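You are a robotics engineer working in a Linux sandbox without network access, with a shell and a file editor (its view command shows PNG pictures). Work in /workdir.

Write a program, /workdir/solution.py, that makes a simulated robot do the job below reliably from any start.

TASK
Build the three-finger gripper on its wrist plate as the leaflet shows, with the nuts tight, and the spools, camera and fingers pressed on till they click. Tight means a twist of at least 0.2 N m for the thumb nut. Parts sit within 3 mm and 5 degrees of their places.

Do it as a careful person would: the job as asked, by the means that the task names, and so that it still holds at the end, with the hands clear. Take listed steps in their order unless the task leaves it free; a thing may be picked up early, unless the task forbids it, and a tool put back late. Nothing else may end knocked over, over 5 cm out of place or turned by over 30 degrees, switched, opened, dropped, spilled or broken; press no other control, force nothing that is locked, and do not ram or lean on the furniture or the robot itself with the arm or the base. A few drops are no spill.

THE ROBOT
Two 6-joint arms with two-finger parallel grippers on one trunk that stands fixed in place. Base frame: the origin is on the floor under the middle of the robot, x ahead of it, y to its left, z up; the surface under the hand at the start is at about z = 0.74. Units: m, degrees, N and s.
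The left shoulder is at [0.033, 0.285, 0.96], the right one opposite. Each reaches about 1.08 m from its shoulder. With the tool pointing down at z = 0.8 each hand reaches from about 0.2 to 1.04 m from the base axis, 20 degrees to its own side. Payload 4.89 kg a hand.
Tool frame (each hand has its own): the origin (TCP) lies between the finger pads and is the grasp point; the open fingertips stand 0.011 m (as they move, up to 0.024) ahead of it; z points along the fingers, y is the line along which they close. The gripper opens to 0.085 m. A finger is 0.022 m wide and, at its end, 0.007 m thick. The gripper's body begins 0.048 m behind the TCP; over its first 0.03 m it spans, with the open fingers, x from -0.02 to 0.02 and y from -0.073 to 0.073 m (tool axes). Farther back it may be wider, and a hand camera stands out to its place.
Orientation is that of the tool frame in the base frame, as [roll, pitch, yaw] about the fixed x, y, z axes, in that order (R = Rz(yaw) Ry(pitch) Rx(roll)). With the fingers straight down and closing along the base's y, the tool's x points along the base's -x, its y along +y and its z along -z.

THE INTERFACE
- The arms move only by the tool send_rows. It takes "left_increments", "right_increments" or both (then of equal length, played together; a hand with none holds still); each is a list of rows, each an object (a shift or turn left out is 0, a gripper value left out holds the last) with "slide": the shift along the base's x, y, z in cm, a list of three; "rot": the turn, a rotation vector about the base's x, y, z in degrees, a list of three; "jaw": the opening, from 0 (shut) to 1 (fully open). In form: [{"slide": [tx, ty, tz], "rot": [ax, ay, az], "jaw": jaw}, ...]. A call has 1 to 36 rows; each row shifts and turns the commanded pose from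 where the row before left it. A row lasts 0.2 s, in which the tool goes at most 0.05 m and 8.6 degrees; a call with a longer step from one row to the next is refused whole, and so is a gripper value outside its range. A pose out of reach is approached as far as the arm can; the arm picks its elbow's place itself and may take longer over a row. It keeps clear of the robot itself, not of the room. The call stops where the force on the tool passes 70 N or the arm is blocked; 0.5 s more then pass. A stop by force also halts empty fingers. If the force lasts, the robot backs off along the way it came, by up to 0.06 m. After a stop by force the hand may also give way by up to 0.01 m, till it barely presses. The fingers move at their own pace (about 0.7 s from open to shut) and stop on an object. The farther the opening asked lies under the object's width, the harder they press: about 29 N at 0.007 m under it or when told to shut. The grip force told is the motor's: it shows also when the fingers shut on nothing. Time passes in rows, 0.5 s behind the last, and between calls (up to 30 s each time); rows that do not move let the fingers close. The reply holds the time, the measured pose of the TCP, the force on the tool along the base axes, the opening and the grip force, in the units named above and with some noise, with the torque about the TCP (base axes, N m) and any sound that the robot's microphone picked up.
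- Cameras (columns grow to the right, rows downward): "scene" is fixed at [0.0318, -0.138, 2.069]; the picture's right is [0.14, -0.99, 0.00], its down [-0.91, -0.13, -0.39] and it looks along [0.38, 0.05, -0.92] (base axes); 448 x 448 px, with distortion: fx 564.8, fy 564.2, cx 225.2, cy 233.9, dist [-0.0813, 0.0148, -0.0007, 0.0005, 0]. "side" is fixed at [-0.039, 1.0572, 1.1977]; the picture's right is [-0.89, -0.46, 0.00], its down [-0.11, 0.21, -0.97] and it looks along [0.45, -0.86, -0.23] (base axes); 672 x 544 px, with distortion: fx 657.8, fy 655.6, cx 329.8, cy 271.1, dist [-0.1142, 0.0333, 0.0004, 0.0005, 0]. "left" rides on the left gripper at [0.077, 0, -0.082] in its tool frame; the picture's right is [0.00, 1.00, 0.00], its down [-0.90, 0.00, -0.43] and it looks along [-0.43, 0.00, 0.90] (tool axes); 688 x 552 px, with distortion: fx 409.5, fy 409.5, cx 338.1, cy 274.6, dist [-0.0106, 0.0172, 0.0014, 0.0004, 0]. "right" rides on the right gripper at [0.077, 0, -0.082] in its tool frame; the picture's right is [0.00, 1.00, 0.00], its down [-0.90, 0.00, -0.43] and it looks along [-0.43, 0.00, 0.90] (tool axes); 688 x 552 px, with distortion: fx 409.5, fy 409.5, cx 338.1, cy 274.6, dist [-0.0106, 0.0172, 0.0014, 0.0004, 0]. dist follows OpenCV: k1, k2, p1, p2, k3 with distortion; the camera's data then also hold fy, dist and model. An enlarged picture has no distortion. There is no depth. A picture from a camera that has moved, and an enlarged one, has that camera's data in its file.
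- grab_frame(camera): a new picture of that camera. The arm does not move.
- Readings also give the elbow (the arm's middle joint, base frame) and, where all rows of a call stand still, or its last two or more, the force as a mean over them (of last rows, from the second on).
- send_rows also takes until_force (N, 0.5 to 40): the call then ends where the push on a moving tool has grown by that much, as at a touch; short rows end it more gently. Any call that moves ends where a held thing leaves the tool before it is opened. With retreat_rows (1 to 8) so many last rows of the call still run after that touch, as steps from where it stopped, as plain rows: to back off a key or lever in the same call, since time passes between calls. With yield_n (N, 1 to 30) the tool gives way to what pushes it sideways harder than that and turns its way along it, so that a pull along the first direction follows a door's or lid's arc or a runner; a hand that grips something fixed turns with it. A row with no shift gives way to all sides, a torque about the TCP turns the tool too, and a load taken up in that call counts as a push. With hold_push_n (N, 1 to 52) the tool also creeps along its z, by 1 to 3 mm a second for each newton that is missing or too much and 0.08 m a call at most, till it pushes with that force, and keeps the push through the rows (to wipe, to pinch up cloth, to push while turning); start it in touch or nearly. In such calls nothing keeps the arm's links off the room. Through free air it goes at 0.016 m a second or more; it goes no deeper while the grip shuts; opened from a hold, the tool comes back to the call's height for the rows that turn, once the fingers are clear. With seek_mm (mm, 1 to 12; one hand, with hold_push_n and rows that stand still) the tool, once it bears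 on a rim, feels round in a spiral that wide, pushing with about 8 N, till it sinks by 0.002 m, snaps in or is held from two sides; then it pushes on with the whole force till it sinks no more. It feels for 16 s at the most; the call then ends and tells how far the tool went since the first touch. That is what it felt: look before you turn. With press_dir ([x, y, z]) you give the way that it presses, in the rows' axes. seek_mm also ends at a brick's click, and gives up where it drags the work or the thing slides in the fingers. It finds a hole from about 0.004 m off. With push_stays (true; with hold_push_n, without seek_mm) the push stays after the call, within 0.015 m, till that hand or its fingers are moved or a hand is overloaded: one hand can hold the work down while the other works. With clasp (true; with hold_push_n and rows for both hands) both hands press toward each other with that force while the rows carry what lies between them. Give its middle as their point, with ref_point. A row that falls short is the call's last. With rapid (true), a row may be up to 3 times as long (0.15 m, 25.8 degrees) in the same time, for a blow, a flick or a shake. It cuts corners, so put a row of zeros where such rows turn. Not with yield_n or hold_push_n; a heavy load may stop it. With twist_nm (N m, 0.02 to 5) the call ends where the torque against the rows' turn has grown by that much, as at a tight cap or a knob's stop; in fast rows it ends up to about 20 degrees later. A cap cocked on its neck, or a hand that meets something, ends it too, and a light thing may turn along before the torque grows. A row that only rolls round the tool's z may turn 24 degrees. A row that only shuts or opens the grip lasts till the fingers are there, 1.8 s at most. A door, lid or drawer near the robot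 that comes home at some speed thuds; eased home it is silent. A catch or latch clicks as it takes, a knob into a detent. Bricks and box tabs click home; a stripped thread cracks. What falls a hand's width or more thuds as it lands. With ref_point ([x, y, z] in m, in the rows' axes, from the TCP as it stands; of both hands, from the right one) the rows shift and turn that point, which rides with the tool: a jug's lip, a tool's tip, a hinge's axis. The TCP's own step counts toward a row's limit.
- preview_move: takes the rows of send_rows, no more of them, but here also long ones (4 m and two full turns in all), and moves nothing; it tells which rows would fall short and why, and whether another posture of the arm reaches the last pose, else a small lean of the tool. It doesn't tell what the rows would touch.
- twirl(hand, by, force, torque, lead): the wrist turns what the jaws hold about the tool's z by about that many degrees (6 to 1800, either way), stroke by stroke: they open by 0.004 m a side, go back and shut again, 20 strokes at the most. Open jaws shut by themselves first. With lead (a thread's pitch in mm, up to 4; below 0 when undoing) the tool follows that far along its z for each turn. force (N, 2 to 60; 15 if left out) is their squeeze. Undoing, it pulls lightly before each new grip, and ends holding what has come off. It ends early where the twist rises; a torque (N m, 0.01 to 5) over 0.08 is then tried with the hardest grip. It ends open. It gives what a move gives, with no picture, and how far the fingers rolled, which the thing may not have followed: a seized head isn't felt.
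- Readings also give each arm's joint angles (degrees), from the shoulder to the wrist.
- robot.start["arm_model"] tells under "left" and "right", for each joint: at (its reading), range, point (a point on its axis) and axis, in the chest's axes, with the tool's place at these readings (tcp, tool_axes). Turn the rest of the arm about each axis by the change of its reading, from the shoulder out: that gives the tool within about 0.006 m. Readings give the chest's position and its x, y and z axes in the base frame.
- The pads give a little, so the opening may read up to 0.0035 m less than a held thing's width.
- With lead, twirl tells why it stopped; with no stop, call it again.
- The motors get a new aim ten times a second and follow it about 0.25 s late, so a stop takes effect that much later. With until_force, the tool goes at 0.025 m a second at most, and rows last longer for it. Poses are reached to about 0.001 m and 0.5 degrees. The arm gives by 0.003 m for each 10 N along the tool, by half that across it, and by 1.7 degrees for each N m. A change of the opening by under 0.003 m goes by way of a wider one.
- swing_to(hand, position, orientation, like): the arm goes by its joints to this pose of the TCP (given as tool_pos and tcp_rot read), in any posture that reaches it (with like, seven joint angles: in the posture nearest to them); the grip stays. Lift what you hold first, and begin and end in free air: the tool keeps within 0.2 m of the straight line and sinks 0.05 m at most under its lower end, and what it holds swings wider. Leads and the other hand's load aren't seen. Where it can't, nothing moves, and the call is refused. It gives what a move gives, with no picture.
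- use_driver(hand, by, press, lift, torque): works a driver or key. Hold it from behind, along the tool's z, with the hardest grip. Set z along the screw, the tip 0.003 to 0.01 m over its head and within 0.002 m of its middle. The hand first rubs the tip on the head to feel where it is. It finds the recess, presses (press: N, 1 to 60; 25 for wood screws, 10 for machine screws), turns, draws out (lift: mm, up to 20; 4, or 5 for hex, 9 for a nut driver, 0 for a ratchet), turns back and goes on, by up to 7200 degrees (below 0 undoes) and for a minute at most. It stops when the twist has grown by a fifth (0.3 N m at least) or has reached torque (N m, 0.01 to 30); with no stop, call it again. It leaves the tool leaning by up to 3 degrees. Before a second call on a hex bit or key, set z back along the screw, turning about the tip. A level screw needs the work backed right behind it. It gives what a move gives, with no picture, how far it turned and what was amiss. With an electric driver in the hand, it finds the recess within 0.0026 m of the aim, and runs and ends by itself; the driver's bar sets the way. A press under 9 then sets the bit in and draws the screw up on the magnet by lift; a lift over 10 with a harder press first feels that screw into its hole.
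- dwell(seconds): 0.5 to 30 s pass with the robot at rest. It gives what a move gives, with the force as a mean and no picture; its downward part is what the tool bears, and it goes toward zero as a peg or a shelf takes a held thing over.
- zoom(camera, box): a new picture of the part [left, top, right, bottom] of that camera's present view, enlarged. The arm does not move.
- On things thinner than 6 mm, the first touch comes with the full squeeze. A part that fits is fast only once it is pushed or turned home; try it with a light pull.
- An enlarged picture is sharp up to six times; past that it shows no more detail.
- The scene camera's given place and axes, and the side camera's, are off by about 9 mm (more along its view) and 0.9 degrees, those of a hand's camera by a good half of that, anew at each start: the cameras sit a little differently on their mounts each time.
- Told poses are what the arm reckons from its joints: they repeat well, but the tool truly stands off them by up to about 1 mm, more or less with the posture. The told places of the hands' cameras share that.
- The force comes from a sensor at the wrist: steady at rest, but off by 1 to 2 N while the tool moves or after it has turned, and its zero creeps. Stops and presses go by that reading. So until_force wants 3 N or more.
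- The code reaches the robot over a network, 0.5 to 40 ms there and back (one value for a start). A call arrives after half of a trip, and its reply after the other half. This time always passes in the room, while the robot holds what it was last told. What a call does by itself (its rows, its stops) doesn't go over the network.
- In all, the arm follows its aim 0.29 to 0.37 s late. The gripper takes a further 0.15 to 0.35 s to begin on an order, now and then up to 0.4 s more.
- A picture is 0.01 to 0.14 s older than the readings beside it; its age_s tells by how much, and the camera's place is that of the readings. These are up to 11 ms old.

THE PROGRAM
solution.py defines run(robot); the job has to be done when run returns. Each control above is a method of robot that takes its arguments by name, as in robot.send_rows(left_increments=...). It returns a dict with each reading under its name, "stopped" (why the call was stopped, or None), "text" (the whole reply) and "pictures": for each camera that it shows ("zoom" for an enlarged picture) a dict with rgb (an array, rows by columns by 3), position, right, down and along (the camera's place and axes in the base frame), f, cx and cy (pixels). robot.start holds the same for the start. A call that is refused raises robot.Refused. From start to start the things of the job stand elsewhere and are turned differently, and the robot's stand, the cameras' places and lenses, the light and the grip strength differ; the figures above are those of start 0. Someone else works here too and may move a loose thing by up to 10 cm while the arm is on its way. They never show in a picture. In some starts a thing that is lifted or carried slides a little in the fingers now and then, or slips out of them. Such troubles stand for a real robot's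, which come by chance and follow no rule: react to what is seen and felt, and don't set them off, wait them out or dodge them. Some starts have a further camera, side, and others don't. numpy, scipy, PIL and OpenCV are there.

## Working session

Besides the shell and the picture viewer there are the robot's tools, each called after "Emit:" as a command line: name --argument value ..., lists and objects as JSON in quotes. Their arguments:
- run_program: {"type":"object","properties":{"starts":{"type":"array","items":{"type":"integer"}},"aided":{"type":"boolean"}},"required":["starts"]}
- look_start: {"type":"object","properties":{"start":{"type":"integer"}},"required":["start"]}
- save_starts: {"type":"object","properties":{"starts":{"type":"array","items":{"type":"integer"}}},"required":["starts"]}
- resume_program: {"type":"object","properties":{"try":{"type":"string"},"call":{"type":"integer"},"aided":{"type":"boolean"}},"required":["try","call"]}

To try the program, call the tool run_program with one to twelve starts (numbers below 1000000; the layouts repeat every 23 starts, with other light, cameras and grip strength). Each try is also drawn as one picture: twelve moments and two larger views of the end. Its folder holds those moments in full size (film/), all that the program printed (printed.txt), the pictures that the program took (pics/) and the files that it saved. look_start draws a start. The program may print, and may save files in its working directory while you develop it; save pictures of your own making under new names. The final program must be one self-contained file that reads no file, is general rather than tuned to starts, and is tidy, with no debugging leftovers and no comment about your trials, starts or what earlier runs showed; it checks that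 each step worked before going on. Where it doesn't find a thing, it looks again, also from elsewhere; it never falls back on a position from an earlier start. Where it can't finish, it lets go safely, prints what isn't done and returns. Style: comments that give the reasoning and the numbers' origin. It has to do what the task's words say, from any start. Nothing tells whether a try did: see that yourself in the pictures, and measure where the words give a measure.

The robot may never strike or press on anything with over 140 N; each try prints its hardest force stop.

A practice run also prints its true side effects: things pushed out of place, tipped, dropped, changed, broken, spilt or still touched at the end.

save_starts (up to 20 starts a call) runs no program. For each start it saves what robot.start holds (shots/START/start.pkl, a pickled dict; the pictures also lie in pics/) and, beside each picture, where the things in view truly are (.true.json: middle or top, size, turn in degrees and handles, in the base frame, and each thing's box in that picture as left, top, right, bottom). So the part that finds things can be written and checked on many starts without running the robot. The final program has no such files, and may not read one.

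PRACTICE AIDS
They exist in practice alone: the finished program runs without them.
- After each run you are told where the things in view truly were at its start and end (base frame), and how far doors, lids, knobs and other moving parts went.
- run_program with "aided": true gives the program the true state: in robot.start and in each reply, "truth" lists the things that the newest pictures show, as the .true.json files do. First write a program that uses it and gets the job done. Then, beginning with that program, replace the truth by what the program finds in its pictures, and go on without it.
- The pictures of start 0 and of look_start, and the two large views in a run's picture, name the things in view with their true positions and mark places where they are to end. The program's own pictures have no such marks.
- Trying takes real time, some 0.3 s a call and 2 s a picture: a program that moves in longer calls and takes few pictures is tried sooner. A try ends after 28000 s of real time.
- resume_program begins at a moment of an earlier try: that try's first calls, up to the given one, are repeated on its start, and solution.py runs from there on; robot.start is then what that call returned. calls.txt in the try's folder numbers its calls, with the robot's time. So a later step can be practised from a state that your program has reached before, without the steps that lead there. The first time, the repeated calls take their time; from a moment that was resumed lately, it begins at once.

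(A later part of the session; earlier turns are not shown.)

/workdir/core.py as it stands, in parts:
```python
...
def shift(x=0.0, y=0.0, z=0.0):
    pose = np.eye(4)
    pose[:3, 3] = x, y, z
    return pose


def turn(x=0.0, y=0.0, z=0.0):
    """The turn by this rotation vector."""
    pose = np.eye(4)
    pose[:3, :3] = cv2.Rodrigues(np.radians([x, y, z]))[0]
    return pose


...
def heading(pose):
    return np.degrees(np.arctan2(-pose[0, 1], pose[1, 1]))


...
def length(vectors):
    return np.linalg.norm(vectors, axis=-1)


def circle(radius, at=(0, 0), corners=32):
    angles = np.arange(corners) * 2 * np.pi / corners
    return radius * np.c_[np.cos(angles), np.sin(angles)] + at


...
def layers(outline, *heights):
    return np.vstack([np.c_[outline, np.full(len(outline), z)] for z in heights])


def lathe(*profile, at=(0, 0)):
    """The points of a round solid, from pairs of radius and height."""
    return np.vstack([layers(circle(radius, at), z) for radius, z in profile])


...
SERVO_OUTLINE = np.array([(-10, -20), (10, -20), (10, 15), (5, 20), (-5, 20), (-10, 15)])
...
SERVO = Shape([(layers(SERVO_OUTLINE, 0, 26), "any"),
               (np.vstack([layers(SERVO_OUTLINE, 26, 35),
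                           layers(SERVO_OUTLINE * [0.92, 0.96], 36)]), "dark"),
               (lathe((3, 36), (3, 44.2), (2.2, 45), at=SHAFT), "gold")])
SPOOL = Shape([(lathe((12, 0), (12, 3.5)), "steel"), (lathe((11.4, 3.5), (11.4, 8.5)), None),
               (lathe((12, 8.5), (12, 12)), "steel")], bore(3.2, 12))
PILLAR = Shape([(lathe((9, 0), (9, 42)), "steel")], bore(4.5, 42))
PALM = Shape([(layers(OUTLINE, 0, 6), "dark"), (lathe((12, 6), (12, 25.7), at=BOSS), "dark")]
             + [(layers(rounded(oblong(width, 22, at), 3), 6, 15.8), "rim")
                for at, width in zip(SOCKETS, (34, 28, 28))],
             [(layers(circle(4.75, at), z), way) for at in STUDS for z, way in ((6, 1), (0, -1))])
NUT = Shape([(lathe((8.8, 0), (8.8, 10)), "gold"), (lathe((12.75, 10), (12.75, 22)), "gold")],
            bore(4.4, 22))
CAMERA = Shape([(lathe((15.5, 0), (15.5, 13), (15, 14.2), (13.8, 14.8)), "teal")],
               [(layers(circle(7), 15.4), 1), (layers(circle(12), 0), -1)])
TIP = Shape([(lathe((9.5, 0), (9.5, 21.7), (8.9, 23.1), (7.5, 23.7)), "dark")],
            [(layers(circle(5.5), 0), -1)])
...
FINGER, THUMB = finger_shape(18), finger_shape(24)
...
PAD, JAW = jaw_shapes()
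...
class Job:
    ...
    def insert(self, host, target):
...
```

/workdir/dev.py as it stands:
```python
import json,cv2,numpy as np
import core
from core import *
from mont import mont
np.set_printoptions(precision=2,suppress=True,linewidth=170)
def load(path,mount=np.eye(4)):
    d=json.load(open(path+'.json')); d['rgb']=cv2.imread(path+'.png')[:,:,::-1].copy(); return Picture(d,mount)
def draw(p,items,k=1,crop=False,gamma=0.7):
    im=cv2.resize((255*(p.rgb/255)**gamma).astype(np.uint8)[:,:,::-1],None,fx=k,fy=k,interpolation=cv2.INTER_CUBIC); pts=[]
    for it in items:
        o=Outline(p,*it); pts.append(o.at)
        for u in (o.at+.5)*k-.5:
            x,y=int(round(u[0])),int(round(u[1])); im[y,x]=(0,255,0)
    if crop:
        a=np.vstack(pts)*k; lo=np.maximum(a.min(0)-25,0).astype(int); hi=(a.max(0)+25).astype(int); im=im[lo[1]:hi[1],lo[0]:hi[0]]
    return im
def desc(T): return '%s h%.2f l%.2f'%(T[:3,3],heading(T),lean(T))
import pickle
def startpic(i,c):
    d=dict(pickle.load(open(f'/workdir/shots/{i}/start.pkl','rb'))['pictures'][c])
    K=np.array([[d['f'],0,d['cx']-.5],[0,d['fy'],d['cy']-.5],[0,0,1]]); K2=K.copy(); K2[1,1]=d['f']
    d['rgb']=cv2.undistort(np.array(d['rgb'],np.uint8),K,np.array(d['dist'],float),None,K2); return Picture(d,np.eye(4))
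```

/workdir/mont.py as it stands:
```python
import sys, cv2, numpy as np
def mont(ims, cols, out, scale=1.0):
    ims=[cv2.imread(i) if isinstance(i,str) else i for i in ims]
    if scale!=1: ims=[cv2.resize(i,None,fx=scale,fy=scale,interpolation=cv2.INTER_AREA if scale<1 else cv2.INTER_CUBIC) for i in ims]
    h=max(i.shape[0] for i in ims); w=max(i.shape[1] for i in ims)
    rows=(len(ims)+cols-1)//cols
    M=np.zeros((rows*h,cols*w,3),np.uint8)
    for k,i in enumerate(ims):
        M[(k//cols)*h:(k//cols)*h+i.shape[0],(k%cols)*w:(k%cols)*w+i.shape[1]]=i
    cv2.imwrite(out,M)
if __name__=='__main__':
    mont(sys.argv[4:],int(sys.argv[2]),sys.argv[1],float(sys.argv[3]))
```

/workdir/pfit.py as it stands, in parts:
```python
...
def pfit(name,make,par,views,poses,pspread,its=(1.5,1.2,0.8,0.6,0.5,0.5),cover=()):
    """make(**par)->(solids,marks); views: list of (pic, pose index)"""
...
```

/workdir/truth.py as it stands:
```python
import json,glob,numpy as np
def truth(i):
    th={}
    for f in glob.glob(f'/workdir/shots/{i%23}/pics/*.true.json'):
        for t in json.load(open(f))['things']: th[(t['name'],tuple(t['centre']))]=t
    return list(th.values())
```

```bash
cd /workdir; cut -c1-330 runs/009_start2/log.txt | sed -n '/palm plate/,$p' | grep -v "at hover\|above"; for s in 0 5 11; do echo == $s; grep -B1 SETBACK runs/009_start$s/log.txt | cut -c1-110 | grep -v "^--" | paste - - | cut -c1-170; done
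```

```text
[144 251] palm plate right [ 545.62 -368.89  740.  ] merit 5.39 width 24 yaw -81.09 75.17
[149 261]   SETBACK the fingers met something on their way down
[151 266] palm plate right [ 545.49 -368.8   740.22] merit 5.39 width 24 yaw -81.22 75.17
[156 278]   SETBACK the fingers met something on their way down
[158 283] palm plate right [ 545.49 -368.96  740.45] merit 5.39 width 24 yaw -81.24 75.17
[163 295]   gripped 23.60 tool off [ 0.95 -0.09  2.22] [ 0.02 -0.14 -0.05] [ 0.5 -0.4  3. ]
[166 306]   in hand [0.   0.91 1.21 0.01 0.04 0.16] 0.79 host [0. 0. 0.] [0. 0. 0.] 0.00
[168 308]   nudged [-1.05  1.01] [ 1.08 -0.47]
[169 309]   nudged [ 1.08 -0.47] [-0.62 -0.47]
[170 312]   touch [0.41 0.14 0.12] [-0.04 -0.18 -0.14] F [-0.8 -0.2  1. ] w 23.60
[173 314]   seen [0.21 0.26 0.07] [ 0.05  0.12 -0.22] 0.72
[173 314] thumb nut right [ 590.6  -511.82  740.  ] merit 5.33 width 25.50 yaw -30.00 75.17
[178 328]   gripped 25.60 tool off [-0.19 -0.51  0.04] [ 0.14  0.31 -0.3 ] [0.3 0.  0.2]
[180 335]   in hand [-0.22 -0.52  0.53  0.2  -0.68  0.  ] 0.86 host [-0.15  0.03  0.  ] [0. 0. 0.] 0.95
[182 338]   touch [-0.3  -0.47  8.11] [-0.07 -0.19 -0.07] F [-0.1  0.2  0. ] w 25.60
[183 404]      > twirl ['fingers rolled: 1120.0', 'strokes: 7']
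[183 404]   twirl [-0.2   0.13  4.21] [  1.38   2.49 140.01] F [-0.5  0.4  0.7] w 38.80
[184 468]      > twirl ['fingers rolled: 900.0', 'strokes: 6']
[184 468]   twirl [0.1  0.43 1.71] [  1.38   2.49 140.11] F [-0.3  0.7 -0.2] w 38.80
[185 503]      > twirl ['fingers rolled: 130.0', 'strokes: 4', 'stopped: the twist at the wrist rose to the torque asked for']
[185 503]   twirl [-0.1   0.23  1.21] [ -0.78  -0.73 -87.35] F [-0.4  0.  -0.7] w 38.80
[187 504]   seen [-0.35 -0.1   0.17] [-0.2  -0.08 -0.  ] 0.89
[187 504] thumb nut right [ 335.72 -396.51  740.  ] merit 5.94 width 25.50 yaw -0.00 15.17
[192 513]   gripped 25.60 tool off [-0.75  0.17 -0.52] [-0.18  0.27 -0.39] [-0.2  0.4 -0.1]
[194 517]   in hand [-0.12  0.06  0.53 -0.04 -0.63  0.  ] 0.87 host [0.1  0.03 0.  ] [0.   0.   0.04] 0.90
[196 520]   touch [-0.58  0.    7.81] [-0.45 -0.15  0.08] F [ 0.6 -0.1  0.8] w 25.60
[197 586]      > twirl ['fingers rolled: 1050.0', 'strokes: 7']
[197 586]   twirl [1.22 0.5  4.61] [  -2.     -1.56 -150.31] F [0.1 0.5 0. ] w 38.40
[198 650]      > twirl ['fingers rolled: 900.0', 'strokes: 6']
[198 650]   twirl [0.42 0.   2.81] [  -2.     -1.56 -150.41] F [-0.2  0.5 -0.7] w 38.40
[199 684]      > twirl ['fingers rolled: 204.0', 'strokes: 4', 'stopped: the twist at the wrist rose to the torque asked for']
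[199 684]   twirl [1.12 0.   2.11] [ -0.28   0.05 -18.32] F [-0.3 -0.1 -0.2] w 38.40
[201 685]   seen [-0.34  0.12  0.26] [-0.11 -0.08  0.  ] 0.92
[201 685] thumb nut right [ 438.6  -248.94  740.  ] merit -1.03 width 25.50 yaw 15.00 0.17
[206 693]   gripped 26.00 tool off [0.27 0.32 0.39] [0.07 0.08 0.36] [-0.2 -0.3  0.1]
[208 695]   in hand [ 0.01  0.16  0.48 -0.07 -0.73  0.  ] 0.85 host [0.1  0.24 0.  ] [-0.  0. -0.] 0.76
[210 698]   touch [ 0.35 -0.19 11.75] [ 0.01  0.08 -0.49] F [-0.7  0.2 -0.1] w 26.00
[211 704]      > send_rows ['the right tool went since the first touch: [-0.0003, 0.0, -0.0002]', 'stopped in row 3 (right hand): it sank and bears again, or is held from two sides; the commanded pose is now the measured one']
[211 704]   seek [-0.55 -0.19  7.35] [ 0.01 -0.62 -0.99] F [-0.7 -0.6  0.3] w 26.00
[212 770]      > twirl ['fingers rolled: 1050.0', 'strokes: 7']
[212 770]   twirl [-1.05 -0.59  5.75] [  -1.28   -0.1  -151.29] F [-0.4  0.1 -0.1] w 38.80
[213 832]      > twirl ['fingers rolled: 900.0', 'strokes: 6']
[213 832]   twirl [-0.75  0.01  4.35] [  -0.64   -0.92 -151.7 ] F [-0.3  0.2  0.4] w 38.80
[214 868]      > twirl ['fingers rolled: 229.0', 'strokes: 4', 'stopped: the twist at the wrist rose to the torque asked for']
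[214 868]   twirl [-1.05 -0.19  4.15] [-0.12 -1.07 17.11] F [-0.2 -0.1  0.2] w 39.50
[216 869]   seen [-0.49 -0.1   0.22] [ 0.04 -0.29 -0.  ] 0.90
[216 869] camera right [ 459.76 -570.35  740.  ] merit 5.99 width 31 yaw -45.00 15.17
[221 878]   gripped 30.80 tool off [ 0.92 -0.06  0.62] [0.12 0.16 0.31] [-0.5  0.6  2.7]
[223 881]   in hand [-0.54  0.6   0.86  0.01 -0.22  0.  ] 0.94 host [0.31 0.09 0.  ] [ 0.    0.   -0.05] 0.87
[225 884]   touch [ 0.19 -0.1   5.21] [ 0.14 -0.23  0.11] F [ 0.8  0.6 -1. ] w 30.80
[226 886]      > send_rows ['the right tool went since the first touch: [0.0001, 0.0002, -0.0007]', 'heard: snap', 'stopped in row 3 (right hand): it sank and bears again, or is held from two sides; the commanded pose is now the measured one']
[226 886]   seek [0.49 0.4  0.01] [-0.04  0.04  0.11] F [0.1 0.2 0. ] w 30.80
[229 888]   seen [0.19 0.28 0.42] [ 0.09 -0.31 -0.  ] 0.99
[229 888] thumb right [ 385.93 -438.49  744.  ] merit 5.92 width 24 yaw -0.35 0.17
[234 897]   gripped 23.90 tool off [0.23 0.27 0.16] [0.31 0.14 0.15] [ 0.   0.2 -0.1]
[236 900]   in hand [-0.58  0.32 -0.07 -0.15 -0.   -0.64] 0.92 host [0.18 0.32 0.  ] [ 0.  -0.  -0.2] 0.79
[238 904]      > send_rows ['heard: snap']
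[238 904]   touch [0.07 0.12 0.44] [-0.01 -0.    0.04] F [ 0.3  0.1 -1.6] w 23.90
[241 907]   seen [-0.17 -0.39  0.89] [-0.24 -0.29 -0.44] 0.87
[241 907] finger right [ 386.12 -320.8   744.  ] merit 5.98 width 18 yaw 1.05 0.17
[246 914]   gripped 18.10 tool off [0.11 0.35 0.42] [ 0.07  0.06 -0.14] [-0.1 -0.7  0.4]
[248 918]   in hand [-0.58  0.29 -0.03  0.08 -0.08 -0.06] 0.87 host [0.57 0.18 0.  ] [ 0.  -0.  -0.1] 0.85
[250 922]      > send_rows ['heard: snap']
[250 922]   touch [-0.07  0.02  1.14] [-0.12 -0.15  0.09] F [ 0.4 -0.2 -2.6] w 18.10
[253 924]   seen [ 0.38  0.03 -0.15] [-0.06 -0.28  0.08] 0.91
[253 924] finger right [ 386.05 -378.45  744.  ] merit 5.98 width 18 yaw -2.31 0.17
[258 932]   gripped 18.10 tool off [-0.41 -0.77 -0.69] [ 0.23 -0.25 -0.18] [ 0.   0.1 -0.1]
[260 935]   in hand [-0.27 -0.69 -0.27 -0.74 -0.31  0.26] 0.90 host [0.31 0.33 0.  ] [ 0.   -0.   -0.25] 0.86
[262 937]   nudged [0.37 0.96] [-0.63 -0.14]
[263 939]   touch [0.2  0.15 8.89] [-0.16 -0.2   0.41] F [-0.8  0.  -0.7] w 18.10
[264 941]      > send_rows ['the right tool went since the first touch: [-0.0001, -0.0005, -0.0008]', 'heard: snap', 'stopped in row 3 (right hand): it sank and bears again, or is held from two sides; the commanded pose is now the measured one']
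[264 941]   seek [-0.3  -0.35  1.39] [0.04 0.   0.41] F [0.3 0.2 0.2] w 18.10
[267 943]   seen [0.41 0.02 0.74] [-0.04 -0.28  0.31] 0.90
[267 943] finger tip right [416.68  85.93 740.  ] merit 6.00 width 19 yaw 45.00 14.97
[272 953]   gripped 18.80 tool off [0.32 0.04 0.03] [-0.14  0.08 -0.24] [-0.1 -0.2  0. ]
[274 956]   in hand [-0.95 -0.14  0.35 -0.25 -0.32  0.  ] 0.99 host [0.13 0.   0.  ] [ 0.   -0.   -0.57] 0.87
[276 960]   touch [ 0.03 -0.16 10.64] [ 0.23 -0.45  0.33] F [ 0.6  0.5 -1. ] w 18.80
[277 967]      > send_rows ['the right tool went since the first touch: [0.0003, 0.001, 0.0001]', 'stopped in row 3 (right hand): it sank and bears again, or is held from two sides; the commanded pose is now the measured one']
[277 967]   seek [0.53 0.64 0.04] [-0.52 -0.33  0.14] F [ 0.3 -0.8  0.2] w 18.80
[278 969]   push 8 [0.63 0.64 0.04] [-0.43 -0.31  0.14] F [ 0.  -0.1  0.5] w 18.80
[279 972]   push 14 [0.73 0.54 0.04] [-0.52 -0.33  0.14] F [-0.2 -0.4  0.3] w 18.80
[280 975]   push 20 [0.83 0.54 0.04] [-0.52 -0.33  0.14] F [ 0.3 -0.6  1.2] w 18.80
[281 978]   push 28 [0.83 0.54 0.04] [-0.52 -0.33  0.14] F [ 0.1 -0.3  2. ] w 18.80
[284 980]   seen [0.14 0.61 0.22] [ 0.13 -0.6   0.  ] 0.90
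[284 980] finger tip right [657.94 174.96 740.  ] merit 6.00 width 19 yaw 30.00 15.07
[289 989]   gripped 18.80 tool off [-0.42 -0.11 -0.2 ] [ 0.12 -0.1  -0.25] [0.  0.1 0.4]
[291 993]   in hand [-0.53  0.12  0.8   0.23 -0.96  0.  ] 1.00 host [0.31 0.16 0.  ] [-0.    0.    0.45] 0.91
[293 996]   touch [ 0.43  0.23 10.87] [-0.34  0.04  0.23] F [-0.3  0.3 -0.1] w 18.80
[294 1003]      > send_rows ['the right tool went since the first touch: [-0.0009, -0.0002, 0.0]', 'stopped in row 3 (right hand): it sank and bears again, or is held from two sides; the commanded pose is now the measured one']
[294 1003]   seek [-0.67  0.03  0.17] [ 0.04 -0.99  0.13] F [1.5 0.8 0.3] w 18.80
[295 1005]   push 8 [-0.57 -0.07  0.07] [ 0.26 -1.04  0.13] F [0.5 0.5 0.1] w 18.80
[296 1007]   push 14 [-0.47 -0.07  0.07] [ 0.26 -1.04  0.13] F [ 0.3 -0.3  0.8] w 18.80
[297 1011]   push 20 [-0.27 -0.07 -0.03] [ 0.17 -1.06  0.13] F [0.  0.5 0.2] w 18.80
[298 1015]   push 28 [-0.27 -0.07 -1.03] [ 0.   -1.21  0.13] F [ 0.4 -0.1  0.7] w 18.80
[301 1017]   seen [-0.56 -0.08  0.08] [ 0.07 -0.4   0.  ] 0.97
[301 1017] finger tip right [593.31 132.58 740.  ] merit 5.99 width 19 yaw 30.00 -0.08
[306 1026]   gripped 18.80 tool off [-0.48 -0.18 -0.85] [-0.25 -0.24  0.03] [0.5 0.  0. ]
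[308 1030]   in hand [-0.8   0.08  0.68 -0.3  -0.63  0.  ] 1.00 host [ 0.15 -0.06  0.  ] [-0.    0.    0.31] 0.94
[310 1034]   touch [ 0.27 -0.21 -0.22] [ 0.17 -0.36 -0.22] F [-0.5  0.4  0.5] w 18.80
[311 1036]   push 8 [ 0.37 -0.21 -0.22] [ 0.17 -0.36 -0.22] F [ 0.2 -0.1  0.9] w 18.80
[312 1039]   push 14 [ 0.47 -0.11 -0.22] [ 0.17 -0.36 -0.22] F [ 0.  -0.6  1.2] w 18.80
[313 1042]   push 20 [ 0.57 -0.11 -0.32] [-0.03 -0.46 -0.22] F [-0.1  0.2  0.2] w 18.80
[314 1046]   push 28 [ 0.77 -0.21 -0.32] [ 0.17 -0.06 -0.22] F [-0.8  0.1  1.9] w 18.80
[317 1048]   seen [0.27 0.28 0.39] [ 0.02 -0.62  0.  ] 1.00
== 0
[147 285]   at hover: off [-0.01  0.3   0.  ] room 5	[150 290]   SETBACK the fingers met something on their way down
[154 296]   at hover: off [-0.11  0.21  0.  ] room 5	[157 301]   SETBACK the fingers met something on their way down
[159 304] palm plate right [ 675.39 -259.37  741.94] merit 5.77 width 24 yaw -41.67 59.97	[161 308]   SETBACK it is not where it was seen
[163 311] palm plate right [ 675.35 -259.39  741.94] merit 5.77 width 24 yaw -41.64 59.97	[165 316]   SETBACK it is not where it was seen
== 5
[95 179] spool right [ 614.66 -182.8   740.  ] merit 3.16 width 24 yaw 45.00 59.89	[97 182]   SETBACK it is not where it was seen
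[135 243] pillar right [ 511.54 -174.61  740.  ] merit -2.08 width 18 yaw -45.00 44.91	[137 246]   SETBACK it is not where it was seen
[139 248] pillar right [ 511.7 -174.7  740. ] merit -2.08 width 18 yaw -45.00 44.91	[141 253]   SETBACK it is not where it was seen
[143 256] pillar right [ 511.67 -174.6   740.  ] merit -2.08 width 18 yaw -45.00 44.91	[145 260]   SETBACK it is not where it was seen
[147 263] pillar right [ 512.16 -174.57  740.  ] merit -2.08 width 18 yaw -45.00 44.91	[149 268]   SETBACK it is not where it was seen
[153 276]   at hover: off [-0.02  0.05  0.  ] room 5	[156 280]   SETBACK the fingers met something on their way down
[160 288]   at hover: off [-0.05 -0.1   0.  ] room 5	[163 292]   SETBACK the fingers met something on their way down
[167 301]   at hover: off [0.08 0.27 0.  ] room 5	[170 305]   SETBACK the fingers met something on their way down
== 11
[147 272]   at hover: off [-0.16 -0.2   0.  ] room 5	[150 276]   SETBACK the fingers met something on their way down
[178 500] thumb nut right [ 558.04 -137.13  740.  ] merit 5.97 width 25.50 yaw -0.00 30.03	[180 504]   SETBACK it is not where it was seen
[182 507] thumb nut right [ 558.27 -137.02  740.  ] merit 5.97 width 25.50 yaw -0.00 30.03	[184 511]   SETBACK it is not where it was seen
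[186 513] thumb nut right [ 558.23 -137.28  740.  ] merit 5.97 width 25.50 yaw -0.00 30.03	[188 517]   SETBACK it is not where it was seen
[190 520] thumb nut right [ 558.47 -137.26  740.  ] merit 5.97 width 25.50 yaw -0.00 30.03	[192 523]   SETBACK it is not where it was seen
[194 526] thumb nut right [ 558.51 -137.09  740.  ] merit 5.97 width 25.50 yaw -0.00 15.03	[196 530]   SETBACK it is not where it was seen
[198 532] thumb nut right [ 558.39 -137.35  740.  ] merit 5.97 width 25.50 yaw -0.00 15.03	[200 536]   SETBACK it is not where it was seen
[202 539] thumb nut right [ 558.4  -137.28  740.  ] merit 5.97 width 25.50 yaw -0.00 15.03	[204 543]   SETBACK it is not where it was seen
[206 545] thumb nut right [ 558.35 -137.18  740.  ] merit 5.97 width 25.50 yaw -0.00 15.03	[208 549]   SETBACK it is not where it was seen
[280 674]   gripped 11.20 tool off [0.3  0.2  0.06] [-0.14  0.1   0.18] [-0.1  0.2 -0.2]	[282 676]   SETBACK the fingers did not close on it
```

```bash
cd /workdir && cut -c1-200 runs/009_start11/log.txt | sed -n '/camera right/,$p' | grep -v "at hover\|above\|push"
```

```text
[210 552] camera right [310.27  -0.64 740.  ] merit 6.00 width 31 yaw 45.00 15.04
[215 562]   gripped 30.80 tool off [ 1.49 -0.14  0.21] [-0.13 -0.15 -0.38] [0.3 0.1 0. ]
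[217 565]   in hand [-0.7  -1.22  0.88 -0.12 -0.36  0.  ] 0.97 host [0.49 0.07 0.  ] [0.   0.   0.07] 0.89
[219 569]      > send_rows ['heard: snap']
[219 569]   touch [0.08 0.16 0.64] [ 0.17 -0.24  0.24] F [0.3 0.1 0.8] w 30.80
[222 572]   seen [-0.01  0.05  0.87] [ 0.03 -0.32 -0.  ] 0.99
[222 572] thumb right [ 336.58 -390.31  744.  ] merit 5.95 width 24 yaw -0.76 0.04
[227 581]   gripped 24.10 tool off [-0.11 -0.18 -0.57] [ 0.01 -0.15  0.3 ] [ 0.1  0.  -0.2]
[229 584]   in hand [-0.34 -0.2  -0.16  0.04 -0.02 -0.33] 0.91 host [ 0.56 -0.02  0.  ] [-0.   -0.   -0.04] 0.85
[231 588]      > send_rows ['heard: snap']
[231 588]   touch [ 0.17 -0.11  0.99] [-0.01  0.13  0.18] F [ 0.   1.  -1.1] w 24.10
[234 591]   seen [0.28 0.1  0.8 ] [ 0.01 -0.39  0.16] 0.84
[234 591] finger right [ 336.85 -272.13  744.  ] merit 5.95 width 18 yaw 1.44 0.04
[239 599]   gripped 17.80 tool off [ 0.19 -0.15 -0.65] [0.11 0.09 0.09] [-0.2  0.3  0.7]
[241 602]   in hand [-0.42 -0.1  -0.13 -0.17  0.07 -0.05] 0.88 host [0.43 0.03 0.  ] [0.   0.   0.08] 0.82
[243 606]      > send_rows ['heard: snap']
[243 606]   touch [ 0.17 -0.22  0.95] [ 0.08  0.03 -0.2 ] F [ 0.2  0.8 -1.4] w 17.80
[246 609]   seen [0.45 0.01 0.69] [ 0.03 -0.34  0.15] 0.88
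[246 609] finger right [ 336.51 -329.99  744.  ] merit 5.98 width 18 yaw -0.21 0.04
[251 617]   gripped 17.80 tool off [-0.01  0.12 -0.06] [-0.11 -0.32 -0.04] [-0.2  0.3 -0.1]
[253 620]   in hand [-0.17  0.1  -0.06  0.15 -0.01  0.14] 0.87 host [0.1  0.15 0.  ] [ 0.   -0.   -0.08] 0.83
[255 625]      > send_rows ['heard: snap']
[255 625]   touch [ 0.16 -0.04  0.58] [ 0.02 -0.04 -0.1 ] F [ 0.9  0.3 -1.4] w 17.80
[258 627]   seen [0.66 0.02 0.97] [ 0.01 -0.37 -0.33] 0.89
[258 627] finger tip right [488.25 121.15 740.  ] merit 6.00 width 19 yaw 45.00 14.95
[263 636]   gripped 18.90 tool off [-0.21  0.82 -0.34] [ 0.03  0.22 -0.21] [ 0.1 -0.5  0.1]
[265 640]   in hand [-0.47  0.77  0.57  0.04 -0.87  0.  ] 1.00 host [ 0.11 -0.05  0.  ] [0.   0.   0.25] 0.86
[267 644]   touch [ 0.34 -0.07 10.87] [-0.04 -0.06  0.08] F [ 1.   0.6 -1.5] w 18.90
[268 651]      > send_rows ['the right tool went since the first touch: [0.0007, 0.0009, 0.0001]', 'stopped in row 3 (right hand): it sank and bears again, or is held from two sides; the commanded pos
[268 651]   seek [0.94 0.83 0.37] [-0.5   0.13 -0.62] F [-0.5 -1.2  0.7] w 18.90
[275 666]   seen [0.78 0.25 0.79] [ 0.13 -0.88 -0.  ] 0.99
[275 666] finger tip right [ 316.49 -189.3   740.  ] merit 6.00 width 19 yaw 15.00 15.20
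[280 674]   gripped 11.20 tool off [0.3  0.2  0.06] [-0.14  0.1   0.18] [-0.1  0.2 -0.2]
[282 676]   SETBACK the fingers did not close on it
[284 679] finger tip right [ 283.31 -131.01  740.  ] merit 6.00 width 19 yaw 30.00 15.20
[289 688]   gripped 18.90 tool off [0.36 0.05 0.21] [ 0.03 -0.18 -0.35] [-0.2 -0.3  0.3]
[291 691]   in hand [-2.08 -0.13  0.98 -0.25 -1.83  0.  ] 0.98 host [0.79 0.27 0.  ] [ 0.   -0.   -0.05] 0.86
[293 697]   touch [ 0.24  0.12 -7.36] [ 0.31 -0.23  0.19] F [-0.2  0.  -0.3] w 18.90
[300 718]   seen [-0.23  0.91  3.02] [-0.4  -0.02 -0.  ] 0.41
[300 718] finger tip left [347.   175.02 740.  ] merit 6.00 width 19 yaw -15.00 -44.85
[306 732]   gripped 18.90 tool off [ 0.92 -0.09  0.16] [-0.33  0.04 -0.19] [0.7 0.2 0. ]
[308 736]   in hand [-1.19  0.07  0.71 -0.33 -1.48  0.  ] 1.00 host [-0.48 -0.34  0.  ] [ 0. -0. -0.] 0.15
[310 738]   nudged [-0.07  0.94] [-0.37 -0.26]
[311 743]   touch [-0.49  0.48 -7.41] [-0.04  0.07  0.16] F [-0.1  0.4  0.1] w 18.90
[318 764]   seen [-1.07 -0.51 -2.09] [ 0.41 -0.36  0.  ] 0.30
```

```bash
cd /workdir/runs/009_start11 && python3 ../../mont.py ../../tmp/a.png 3 .7 ov_234* ov_246* ov_258* ov_265* ov_291* ov_308*; sed -n '291,294p' calls.txt
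```

```text
291 691.3 s zoom
292 692.3 s send_rows
293 696.8 s send_rows
294 701.5 s send_rows
```

View /workdir/tmp/a.png

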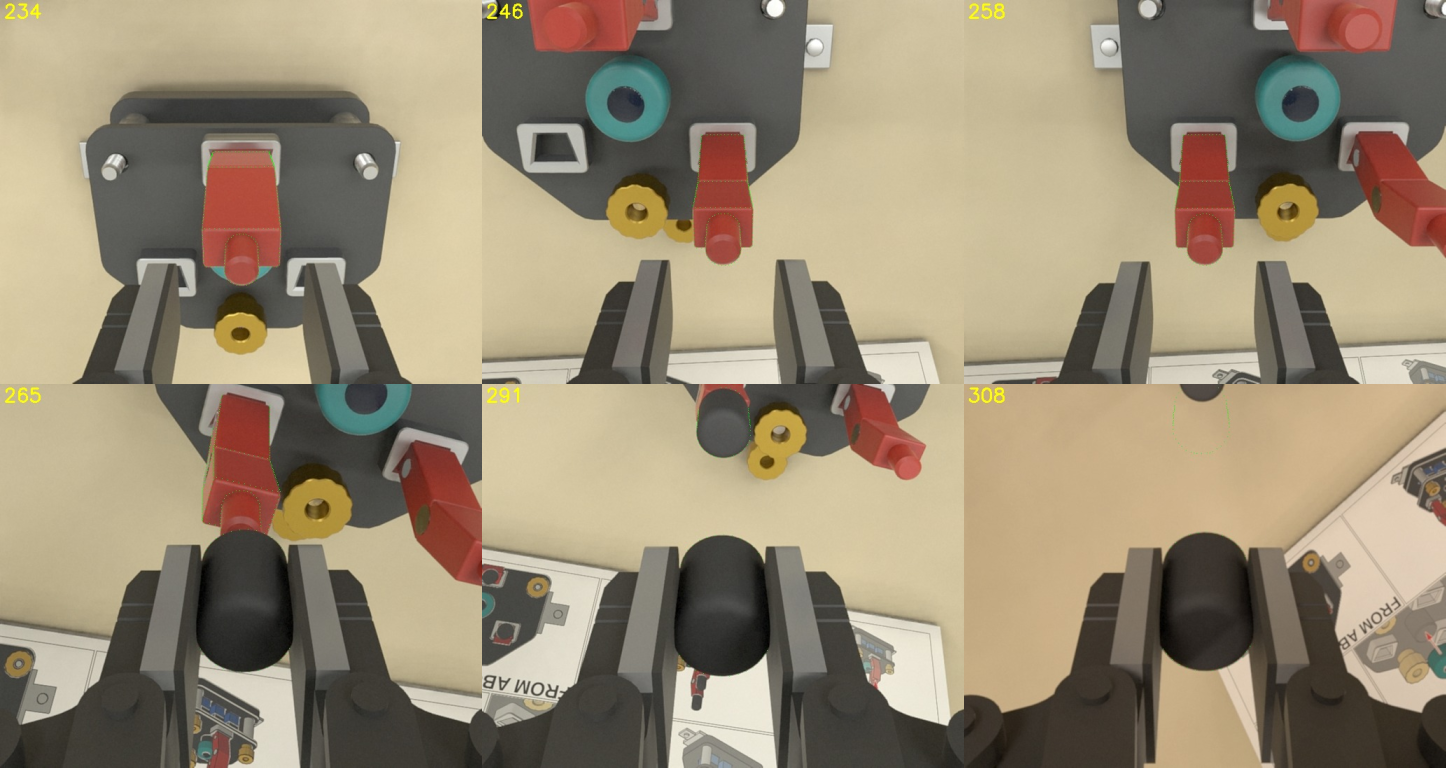

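```bash
cd /workdir && cat pfit.py; grep "eased" runs/008_start0/log.txt | cut -c1-120; ls runs/009_start2/pics | sed -n '9,20p' | tr '\n' ' '; ls runs/009_start2/pics | wc -l; python3 - <<'EOF'
import sys; sys.path.insert(0,'/workdir')
from truth import truth
s={}
for t in truth(0): s[t['name']]={k:v for k,v in t.items() if k not in('box','centre','name')}
for k,v in s.items(): print(k,v)
EOF
cd runs/009_start2; python3 - <<'EOF'
import pickle,cv2,sys,glob
sys.path.insert(0,'/workdir')
from mont import mont
f=open('meta.pkl','rb'); M=[]
while True:
    try: M.append(pickle.load(f))
    except EOFError: break
Z=sorted(glob.glob('pics/*_zoom.png')); d={}
for m in M:
    if 'guess' in m: d[m['bodies'][0][0]]=Z[m['zoom']-1]
print(d)
import numpy as np
mont([(255*(cv2.imread(d[k])/255.)**.6).astype(np.uint8)[120:470,194:494] for k in ('SPOOL','PILLAR','NUT','CAMERA','TIP')],5,'/workdir/tmp/a.png')
EOF
```

```text
from dev import *
def pfit(name,make,par,views,poses,pspread,its=(1.5,1.2,0.8,0.6,0.5,0.5),cover=()):
    """make(**par)->(solids,marks); views: list of (pic, pose index)"""
    keys=list(par); v=np.array([par[k] for k in keys],float); poses=[p.copy() for p in poses]; v0=v.copy()
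    def verts(v):
        so,ma=make(**dict(zip(keys,v))); return np.vstack([p for p,_ in so]+[p for p,_ in ma])
    for reach in its:
        so,ma=make(**dict(zip(keys,v))); S=Shape(so,ma,spacing=1.0); V=verts(v)
        dV=[(verts(v+0.01*(np.arange(len(v))==k))-V)/0.01 for k in range(len(v))]
        J=[];r=[];w=[]
        for pic,pi in views:
            T=poses[pi]; o=Outline(pic,S,T,cover)
            if len(o.at)<3: continue
            o.snap(reach)
            d=V[None]-o.points[:,None]; t=(d*o.tangents[:,None]).sum(2); on=length(d-t[...,None]*o.tangents[:,None])<1e-4
            ia=np.where(on&(t<0),t,-1e9).argmax(1); ib=np.where(on&(t>0),t,1e9).argmin(1); n=np.arange(len(ia))
            al=(-t[n,ia]/(t[n,ib]-t[n,ia]))[:,None]
            m=o.misses(T); P0=o.points; cols=[]
            for k in range(len(v)):
                o.points=P0+0.01*(dV[k][ia]*(1-al)+dV[k][ib]*al); cols.append((o.misses(T)-m)/0.01)
            o.points=P0
            for j in range(len(poses)):
                for k in range(6): cols.append((o.misses(nudged(T,0.01*(np.arange(6)==k),S.middle))-m)/0.01*pspread[j][k] if j==pi else 0*m)
            J.append(np.array(cols).T); r.append(m); w.append(o.weights)
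        J=np.vstack(J); r=np.concatenate(r); w=np.concatenate(w); s=np.zeros(J.shape[1])
        for _ in range(6):
            W=J.T*w/(1+((r+J@s)/(0.4*reach))**2); s=np.linalg.solve(W@J+0.3*np.eye(len(s)),-W@r)
        v+=s[:len(v)]
        for j in range(len(poses)): poses[j]=nudged(poses[j],s[len(v)+6*j:][:6]*pspread[j],S.middle)
    S=Shape(*make(**dict(zip(keys,v))))
    print(name,{k:round(float(x),2) for k,x in zip(keys,v)},'\n    ',[desc(p) for p in poses[:4]],np.array([Outline(p,S,poses[i],cover).support() for p,i in views[:12]]))
    return S,poses
[43 96]   eased [ 0.56  0.36 -0.19] [-0.22 -0.04  0.05] F [-1.  -0.4  4.8] w 20.10
[61 122]   eased [-0.2   0.2  -0.49] [ 0.4  -0.07 -0.06] F [1.3 0.1 4.5] w 40.10
[76 149]   eased [ 0.24  0.17 -0.01] [ 0.06 -0.18 -0.06] F [-0.8 -0.5  3.2] w 40.10
[100 186]   eased [ 0.99  1.04 -4.34] [ 0.11 -0.04  0.13] F [ 1.6 -0.6 10.1] w 23.50
[121 219]   eased [ 1.15  0.75 -3.71] [ 0.32 -0.22  0.37] F [-0.1  2.  10.3] w 24.10
004_zoom.json 004_zoom.png 007_zoom.json 007_zoom.png 009_zoom.json 009_zoom.png 012_zoom.json 012_zoom.png 014_zoom.json 014_zoom.png 017_zoom.json 017_zoom.png 166
servo motor {'size': [0.02, 0.04, 0.045], 'yaw': 121.0, 'tilt': 0, 'foot_top_z': [0.74, 0.785]}
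spacer pillar {'size': [0.018, 0.018, 0.042], 'yaw': 113.0, 'tilt': 0, 'foot_top_z': [0.74, 0.782]}
palm plate {'size': [0.14, 0.113, 0.026], 'yaw': 168.0, 'tilt': 0, 'foot_top_z': [0.74, 0.766]}
finger tip {'size': [0.019, 0.019, 0.024], 'yaw': 161.0, 'tilt': 0, 'foot_top_z': [0.74, 0.764]}
tendon spool {'size': [0.024, 0.024, 0.012], 'yaw': -38.0, 'tilt': 0, 'foot_top_z': [0.74, 0.752]}
thumb nut {'size': [0.026, 0.026, 0.022], 'yaw': -48.0, 'tilt': 0, 'foot_top_z': [0.74, 0.762]}
{'SERVO': 'pics/080_zoom.png', 'SPOOL': 'pics/125_zoom.png', 'PILLAR': 'pics/167_zoom.png', 'PALM': 'pics/198_zoom.png', 'NUT': 'pics/247_zoom.png', 'CAMERA': 'pics/265_zoom.png', 'THUMB': 'pics/278_zoom.png', 'FINGER': 'pics/303_zoom.png', 'TIP': 'pics/353_zoom.png'}
```

View /workdir/tmp/a.png

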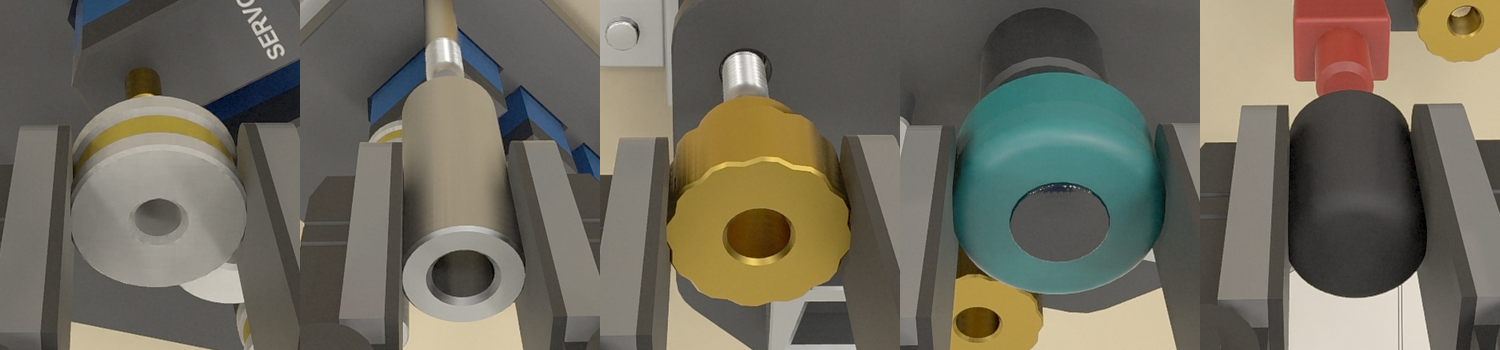

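```bash
cd /workdir && cat > meta.py <<'EOF'
from dev import *
import glob
def metas(run):
    f=open(f'/workdir/runs/{run}/meta.pkl','rb'); M=[]; Z=sorted(glob.glob(f'/workdir/runs/{run}/pics/*_zoom.png'),key=lambda s:int(s.split('/')[-1].split('_')[0]))
    while True:
        try: m=pickle.load(f)
        except EOFError: break
        m['file']=Z[m['zoom']-1][:-4]; M.append(m)
    return M
def mpic(m):
    p=load(m['file']); p.pose=m['pose']; p.jaws=[(JAW,j) for j in m['jaws']]; return p
EOF
cat > t11.py <<'EOF'
from meta import *
from pfit import pfit
import sys
data={}
for run in ('009_start2','009_start11','009_start0','009_start5','008_start9'):
    M=metas(run); z0=[b[1][2,3] for m in M for b in m['bodies'] if b[0]=='WRIST'][0]-.7
    for m in M[6:]:
        if not m['bodies'] or (run in('009_start0','009_start5') and m['call']>150) or (run=='009_start11' and m['call']>292): continue
        if 'guess' in m: items=[(m['bodies'][0][0],m['guess'],m['guess'][2,3]-.7,'hand',m['bodies'][0][1])]
        elif len(m['bodies'][0])==3:
            n,T=m['bodies'][0][:2]; items=[(n,shift(*T[:3,3])@turn(z=heading(T)),z0+dict(SERVO=18,SPOOL=54,PILLAR=28,PALM=70,NUT=76,TIP=154,CAMERA=88,FINGER=76,THUMB=76)[n],'seen',T)]
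        else: items=[(n,T,z0+(4 if n in('FINGER','THUMB') else 0),'hover',T) for n,T in m['bodies'] if length((T-m['jaws'][0])[:2,3])<30 and m['pose'][2,3]<980]
        for n,T,z,tag,F in items:
            T=T.copy(); ray=F[:3,3]-m['pose'][:3,3]; T[:3,3]=F[:3,3]+ray*(z-F[2,3])/ray[2]; data.setdefault(n,[]).append((m,T,tag))
def go(name,make,par,zfree=()):
    D=[]
    for tag in ('hand','seen','hover'): D+=[d for d in data[name] if d[2]==tag][:5]
    S,P=pfit(name,make,par,[(mpic(m),k) for k,(m,T,t) in enumerate(D)],[T for m,T,t in D],[[1,1,1 if t in zfree else .03,.01,.01,.5] for m,T,t in D],its=(.8,.6,.5,.4,.4))
    print('    dz',np.array([p[2,3]-d[1][2,3] for p,d in zip(P,D)]))
ring=lambda r,z:(layers(circle(r),z),1)
if __name__=='__main__':
  go('SPOOL',lambda r,a,b,c,m,d,rb:([(lathe((r,c),(r,a)),0),(lathe((rb,a),(rb,b)),0),(lathe((r,b),(r,12-c),(r-c,12)),0)],[ring(m,12),ring(r-c,12)]),dict(r=12,a=3.5,b=8.5,c=.5,m=4,d=.8,rb=11.7))
  go('PILLAR',lambda r,lo,hi,m:([(lathe((r,lo),(r,hi)),0)],[ring(m,42)]),dict(r=9,lo=.3,hi=41.7,m=5.2))
  go('NUT',lambda r,lo,R,a,hi,m:([(lathe((r,lo),(r,a)),0),(lathe((R,a),(R,hi)),0)],[ring(m,22)]),dict(r=8.8,lo=.3,R=12.75,a=10,hi=21.7,m=5))
  go('CAMERA',lambda r,lo,h,f,m,mz:([(lathe((r,lo),*[(r-f+f*np.cos(a),h-f+f*np.sin(a)) for a in np.radians([0,22,45,67,90])]),0)],[ring(m,mz)]),dict(r=15.5,lo=.2,h=15,f=3,m=7,mz=15.4),('seen',))
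  go('TIP',lambda r,lo,h,f:([(lathe((r,lo),*[(r-f+f*np.cos(a),h-f+f*np.sin(a)) for a in np.radians([0,22,45,67,90])]),0)],[]),dict(r=9.5,lo=.2,h=24,f=3))
  go('SERVO',lambda sx,sy,lo,a,b,h,top,y:([(layers(SERVO_OUTLINE*[sx/10,sy/20],lo,a),0),(np.vstack([layers(SERVO_OUTLINE*[sx/10,sy/20],a,b),layers(SERVO_OUTLINE*[.92,.96],h)]),0),(lathe((3,h),(3,top-.8),(2.2,top),at=(0,y)),0)],[]),dict(sx=10,sy=20,lo=0,a=26,b=35,h=36,top=45,y=9))
EOF
python3 t11.py 2>&1 | grep -v "^     \["
```

```text
SPOOL {'r': 11.98, 'a': 3.39, 'b': 9.4, 'c': -0.06, 'm': 3.13, 'd': 0.8, 'rb': 11.99} 
    dz [-0.01 -0.02 -0.01 -0.01 -0.01  0.01  0.01  0.01  0.02  0.02 -0.01 -0.01 -0.01 -0.01 -0.01]
PILLAR {'r': 9.09, 'lo': 0.19, 'hi': 41.4, 'm': 5.29} 
    dz [ 0.01  0.01  0.01 -0.    0.    0.   -0.01 -0.    0.    0.    0.    0.   -0.   -0.   -0.  ]
NUT {'r': 9.07, 'lo': 1.15, 'R': 12.82, 'a': 9.85, 'hi': 22.19, 'm': 4.66} 
    dz [-0.   -0.   -0.    0.   -0.   -0.    0.    0.01  0.   -0.   -0.   -0.  ]
CAMERA {'r': 15.37, 'lo': 1.23, 'h': 16.09, 'f': 2.89, 'm': 7.0, 'mz': 16.12} 
    dz [ 0.01  0.01  0.6   1.27 -0.01 -0.  ]
TIP {'r': 9.5, 'lo': 0.82, 'h': 24.57, 'f': 3.09} 
    dz [ 0.01 -0.    0.    0.   -0.01  0.    0.    0.    0.   -0.   -0.   -0.   -0.   -0.  ]
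SERVO {'sx': 10.06, 'sy': 20.08, 'lo': 1.06, 'a': 26.22, 'b': 35.07, 'h': 36.15, 'top': 45.25, 'y': 9.05} 
    dz [ 0.03 -0.   -0.01  0.   -0.    0.   -0.01  0.    0.    0.01  0.    0.   -0.01 -0.01 -0.01]
```

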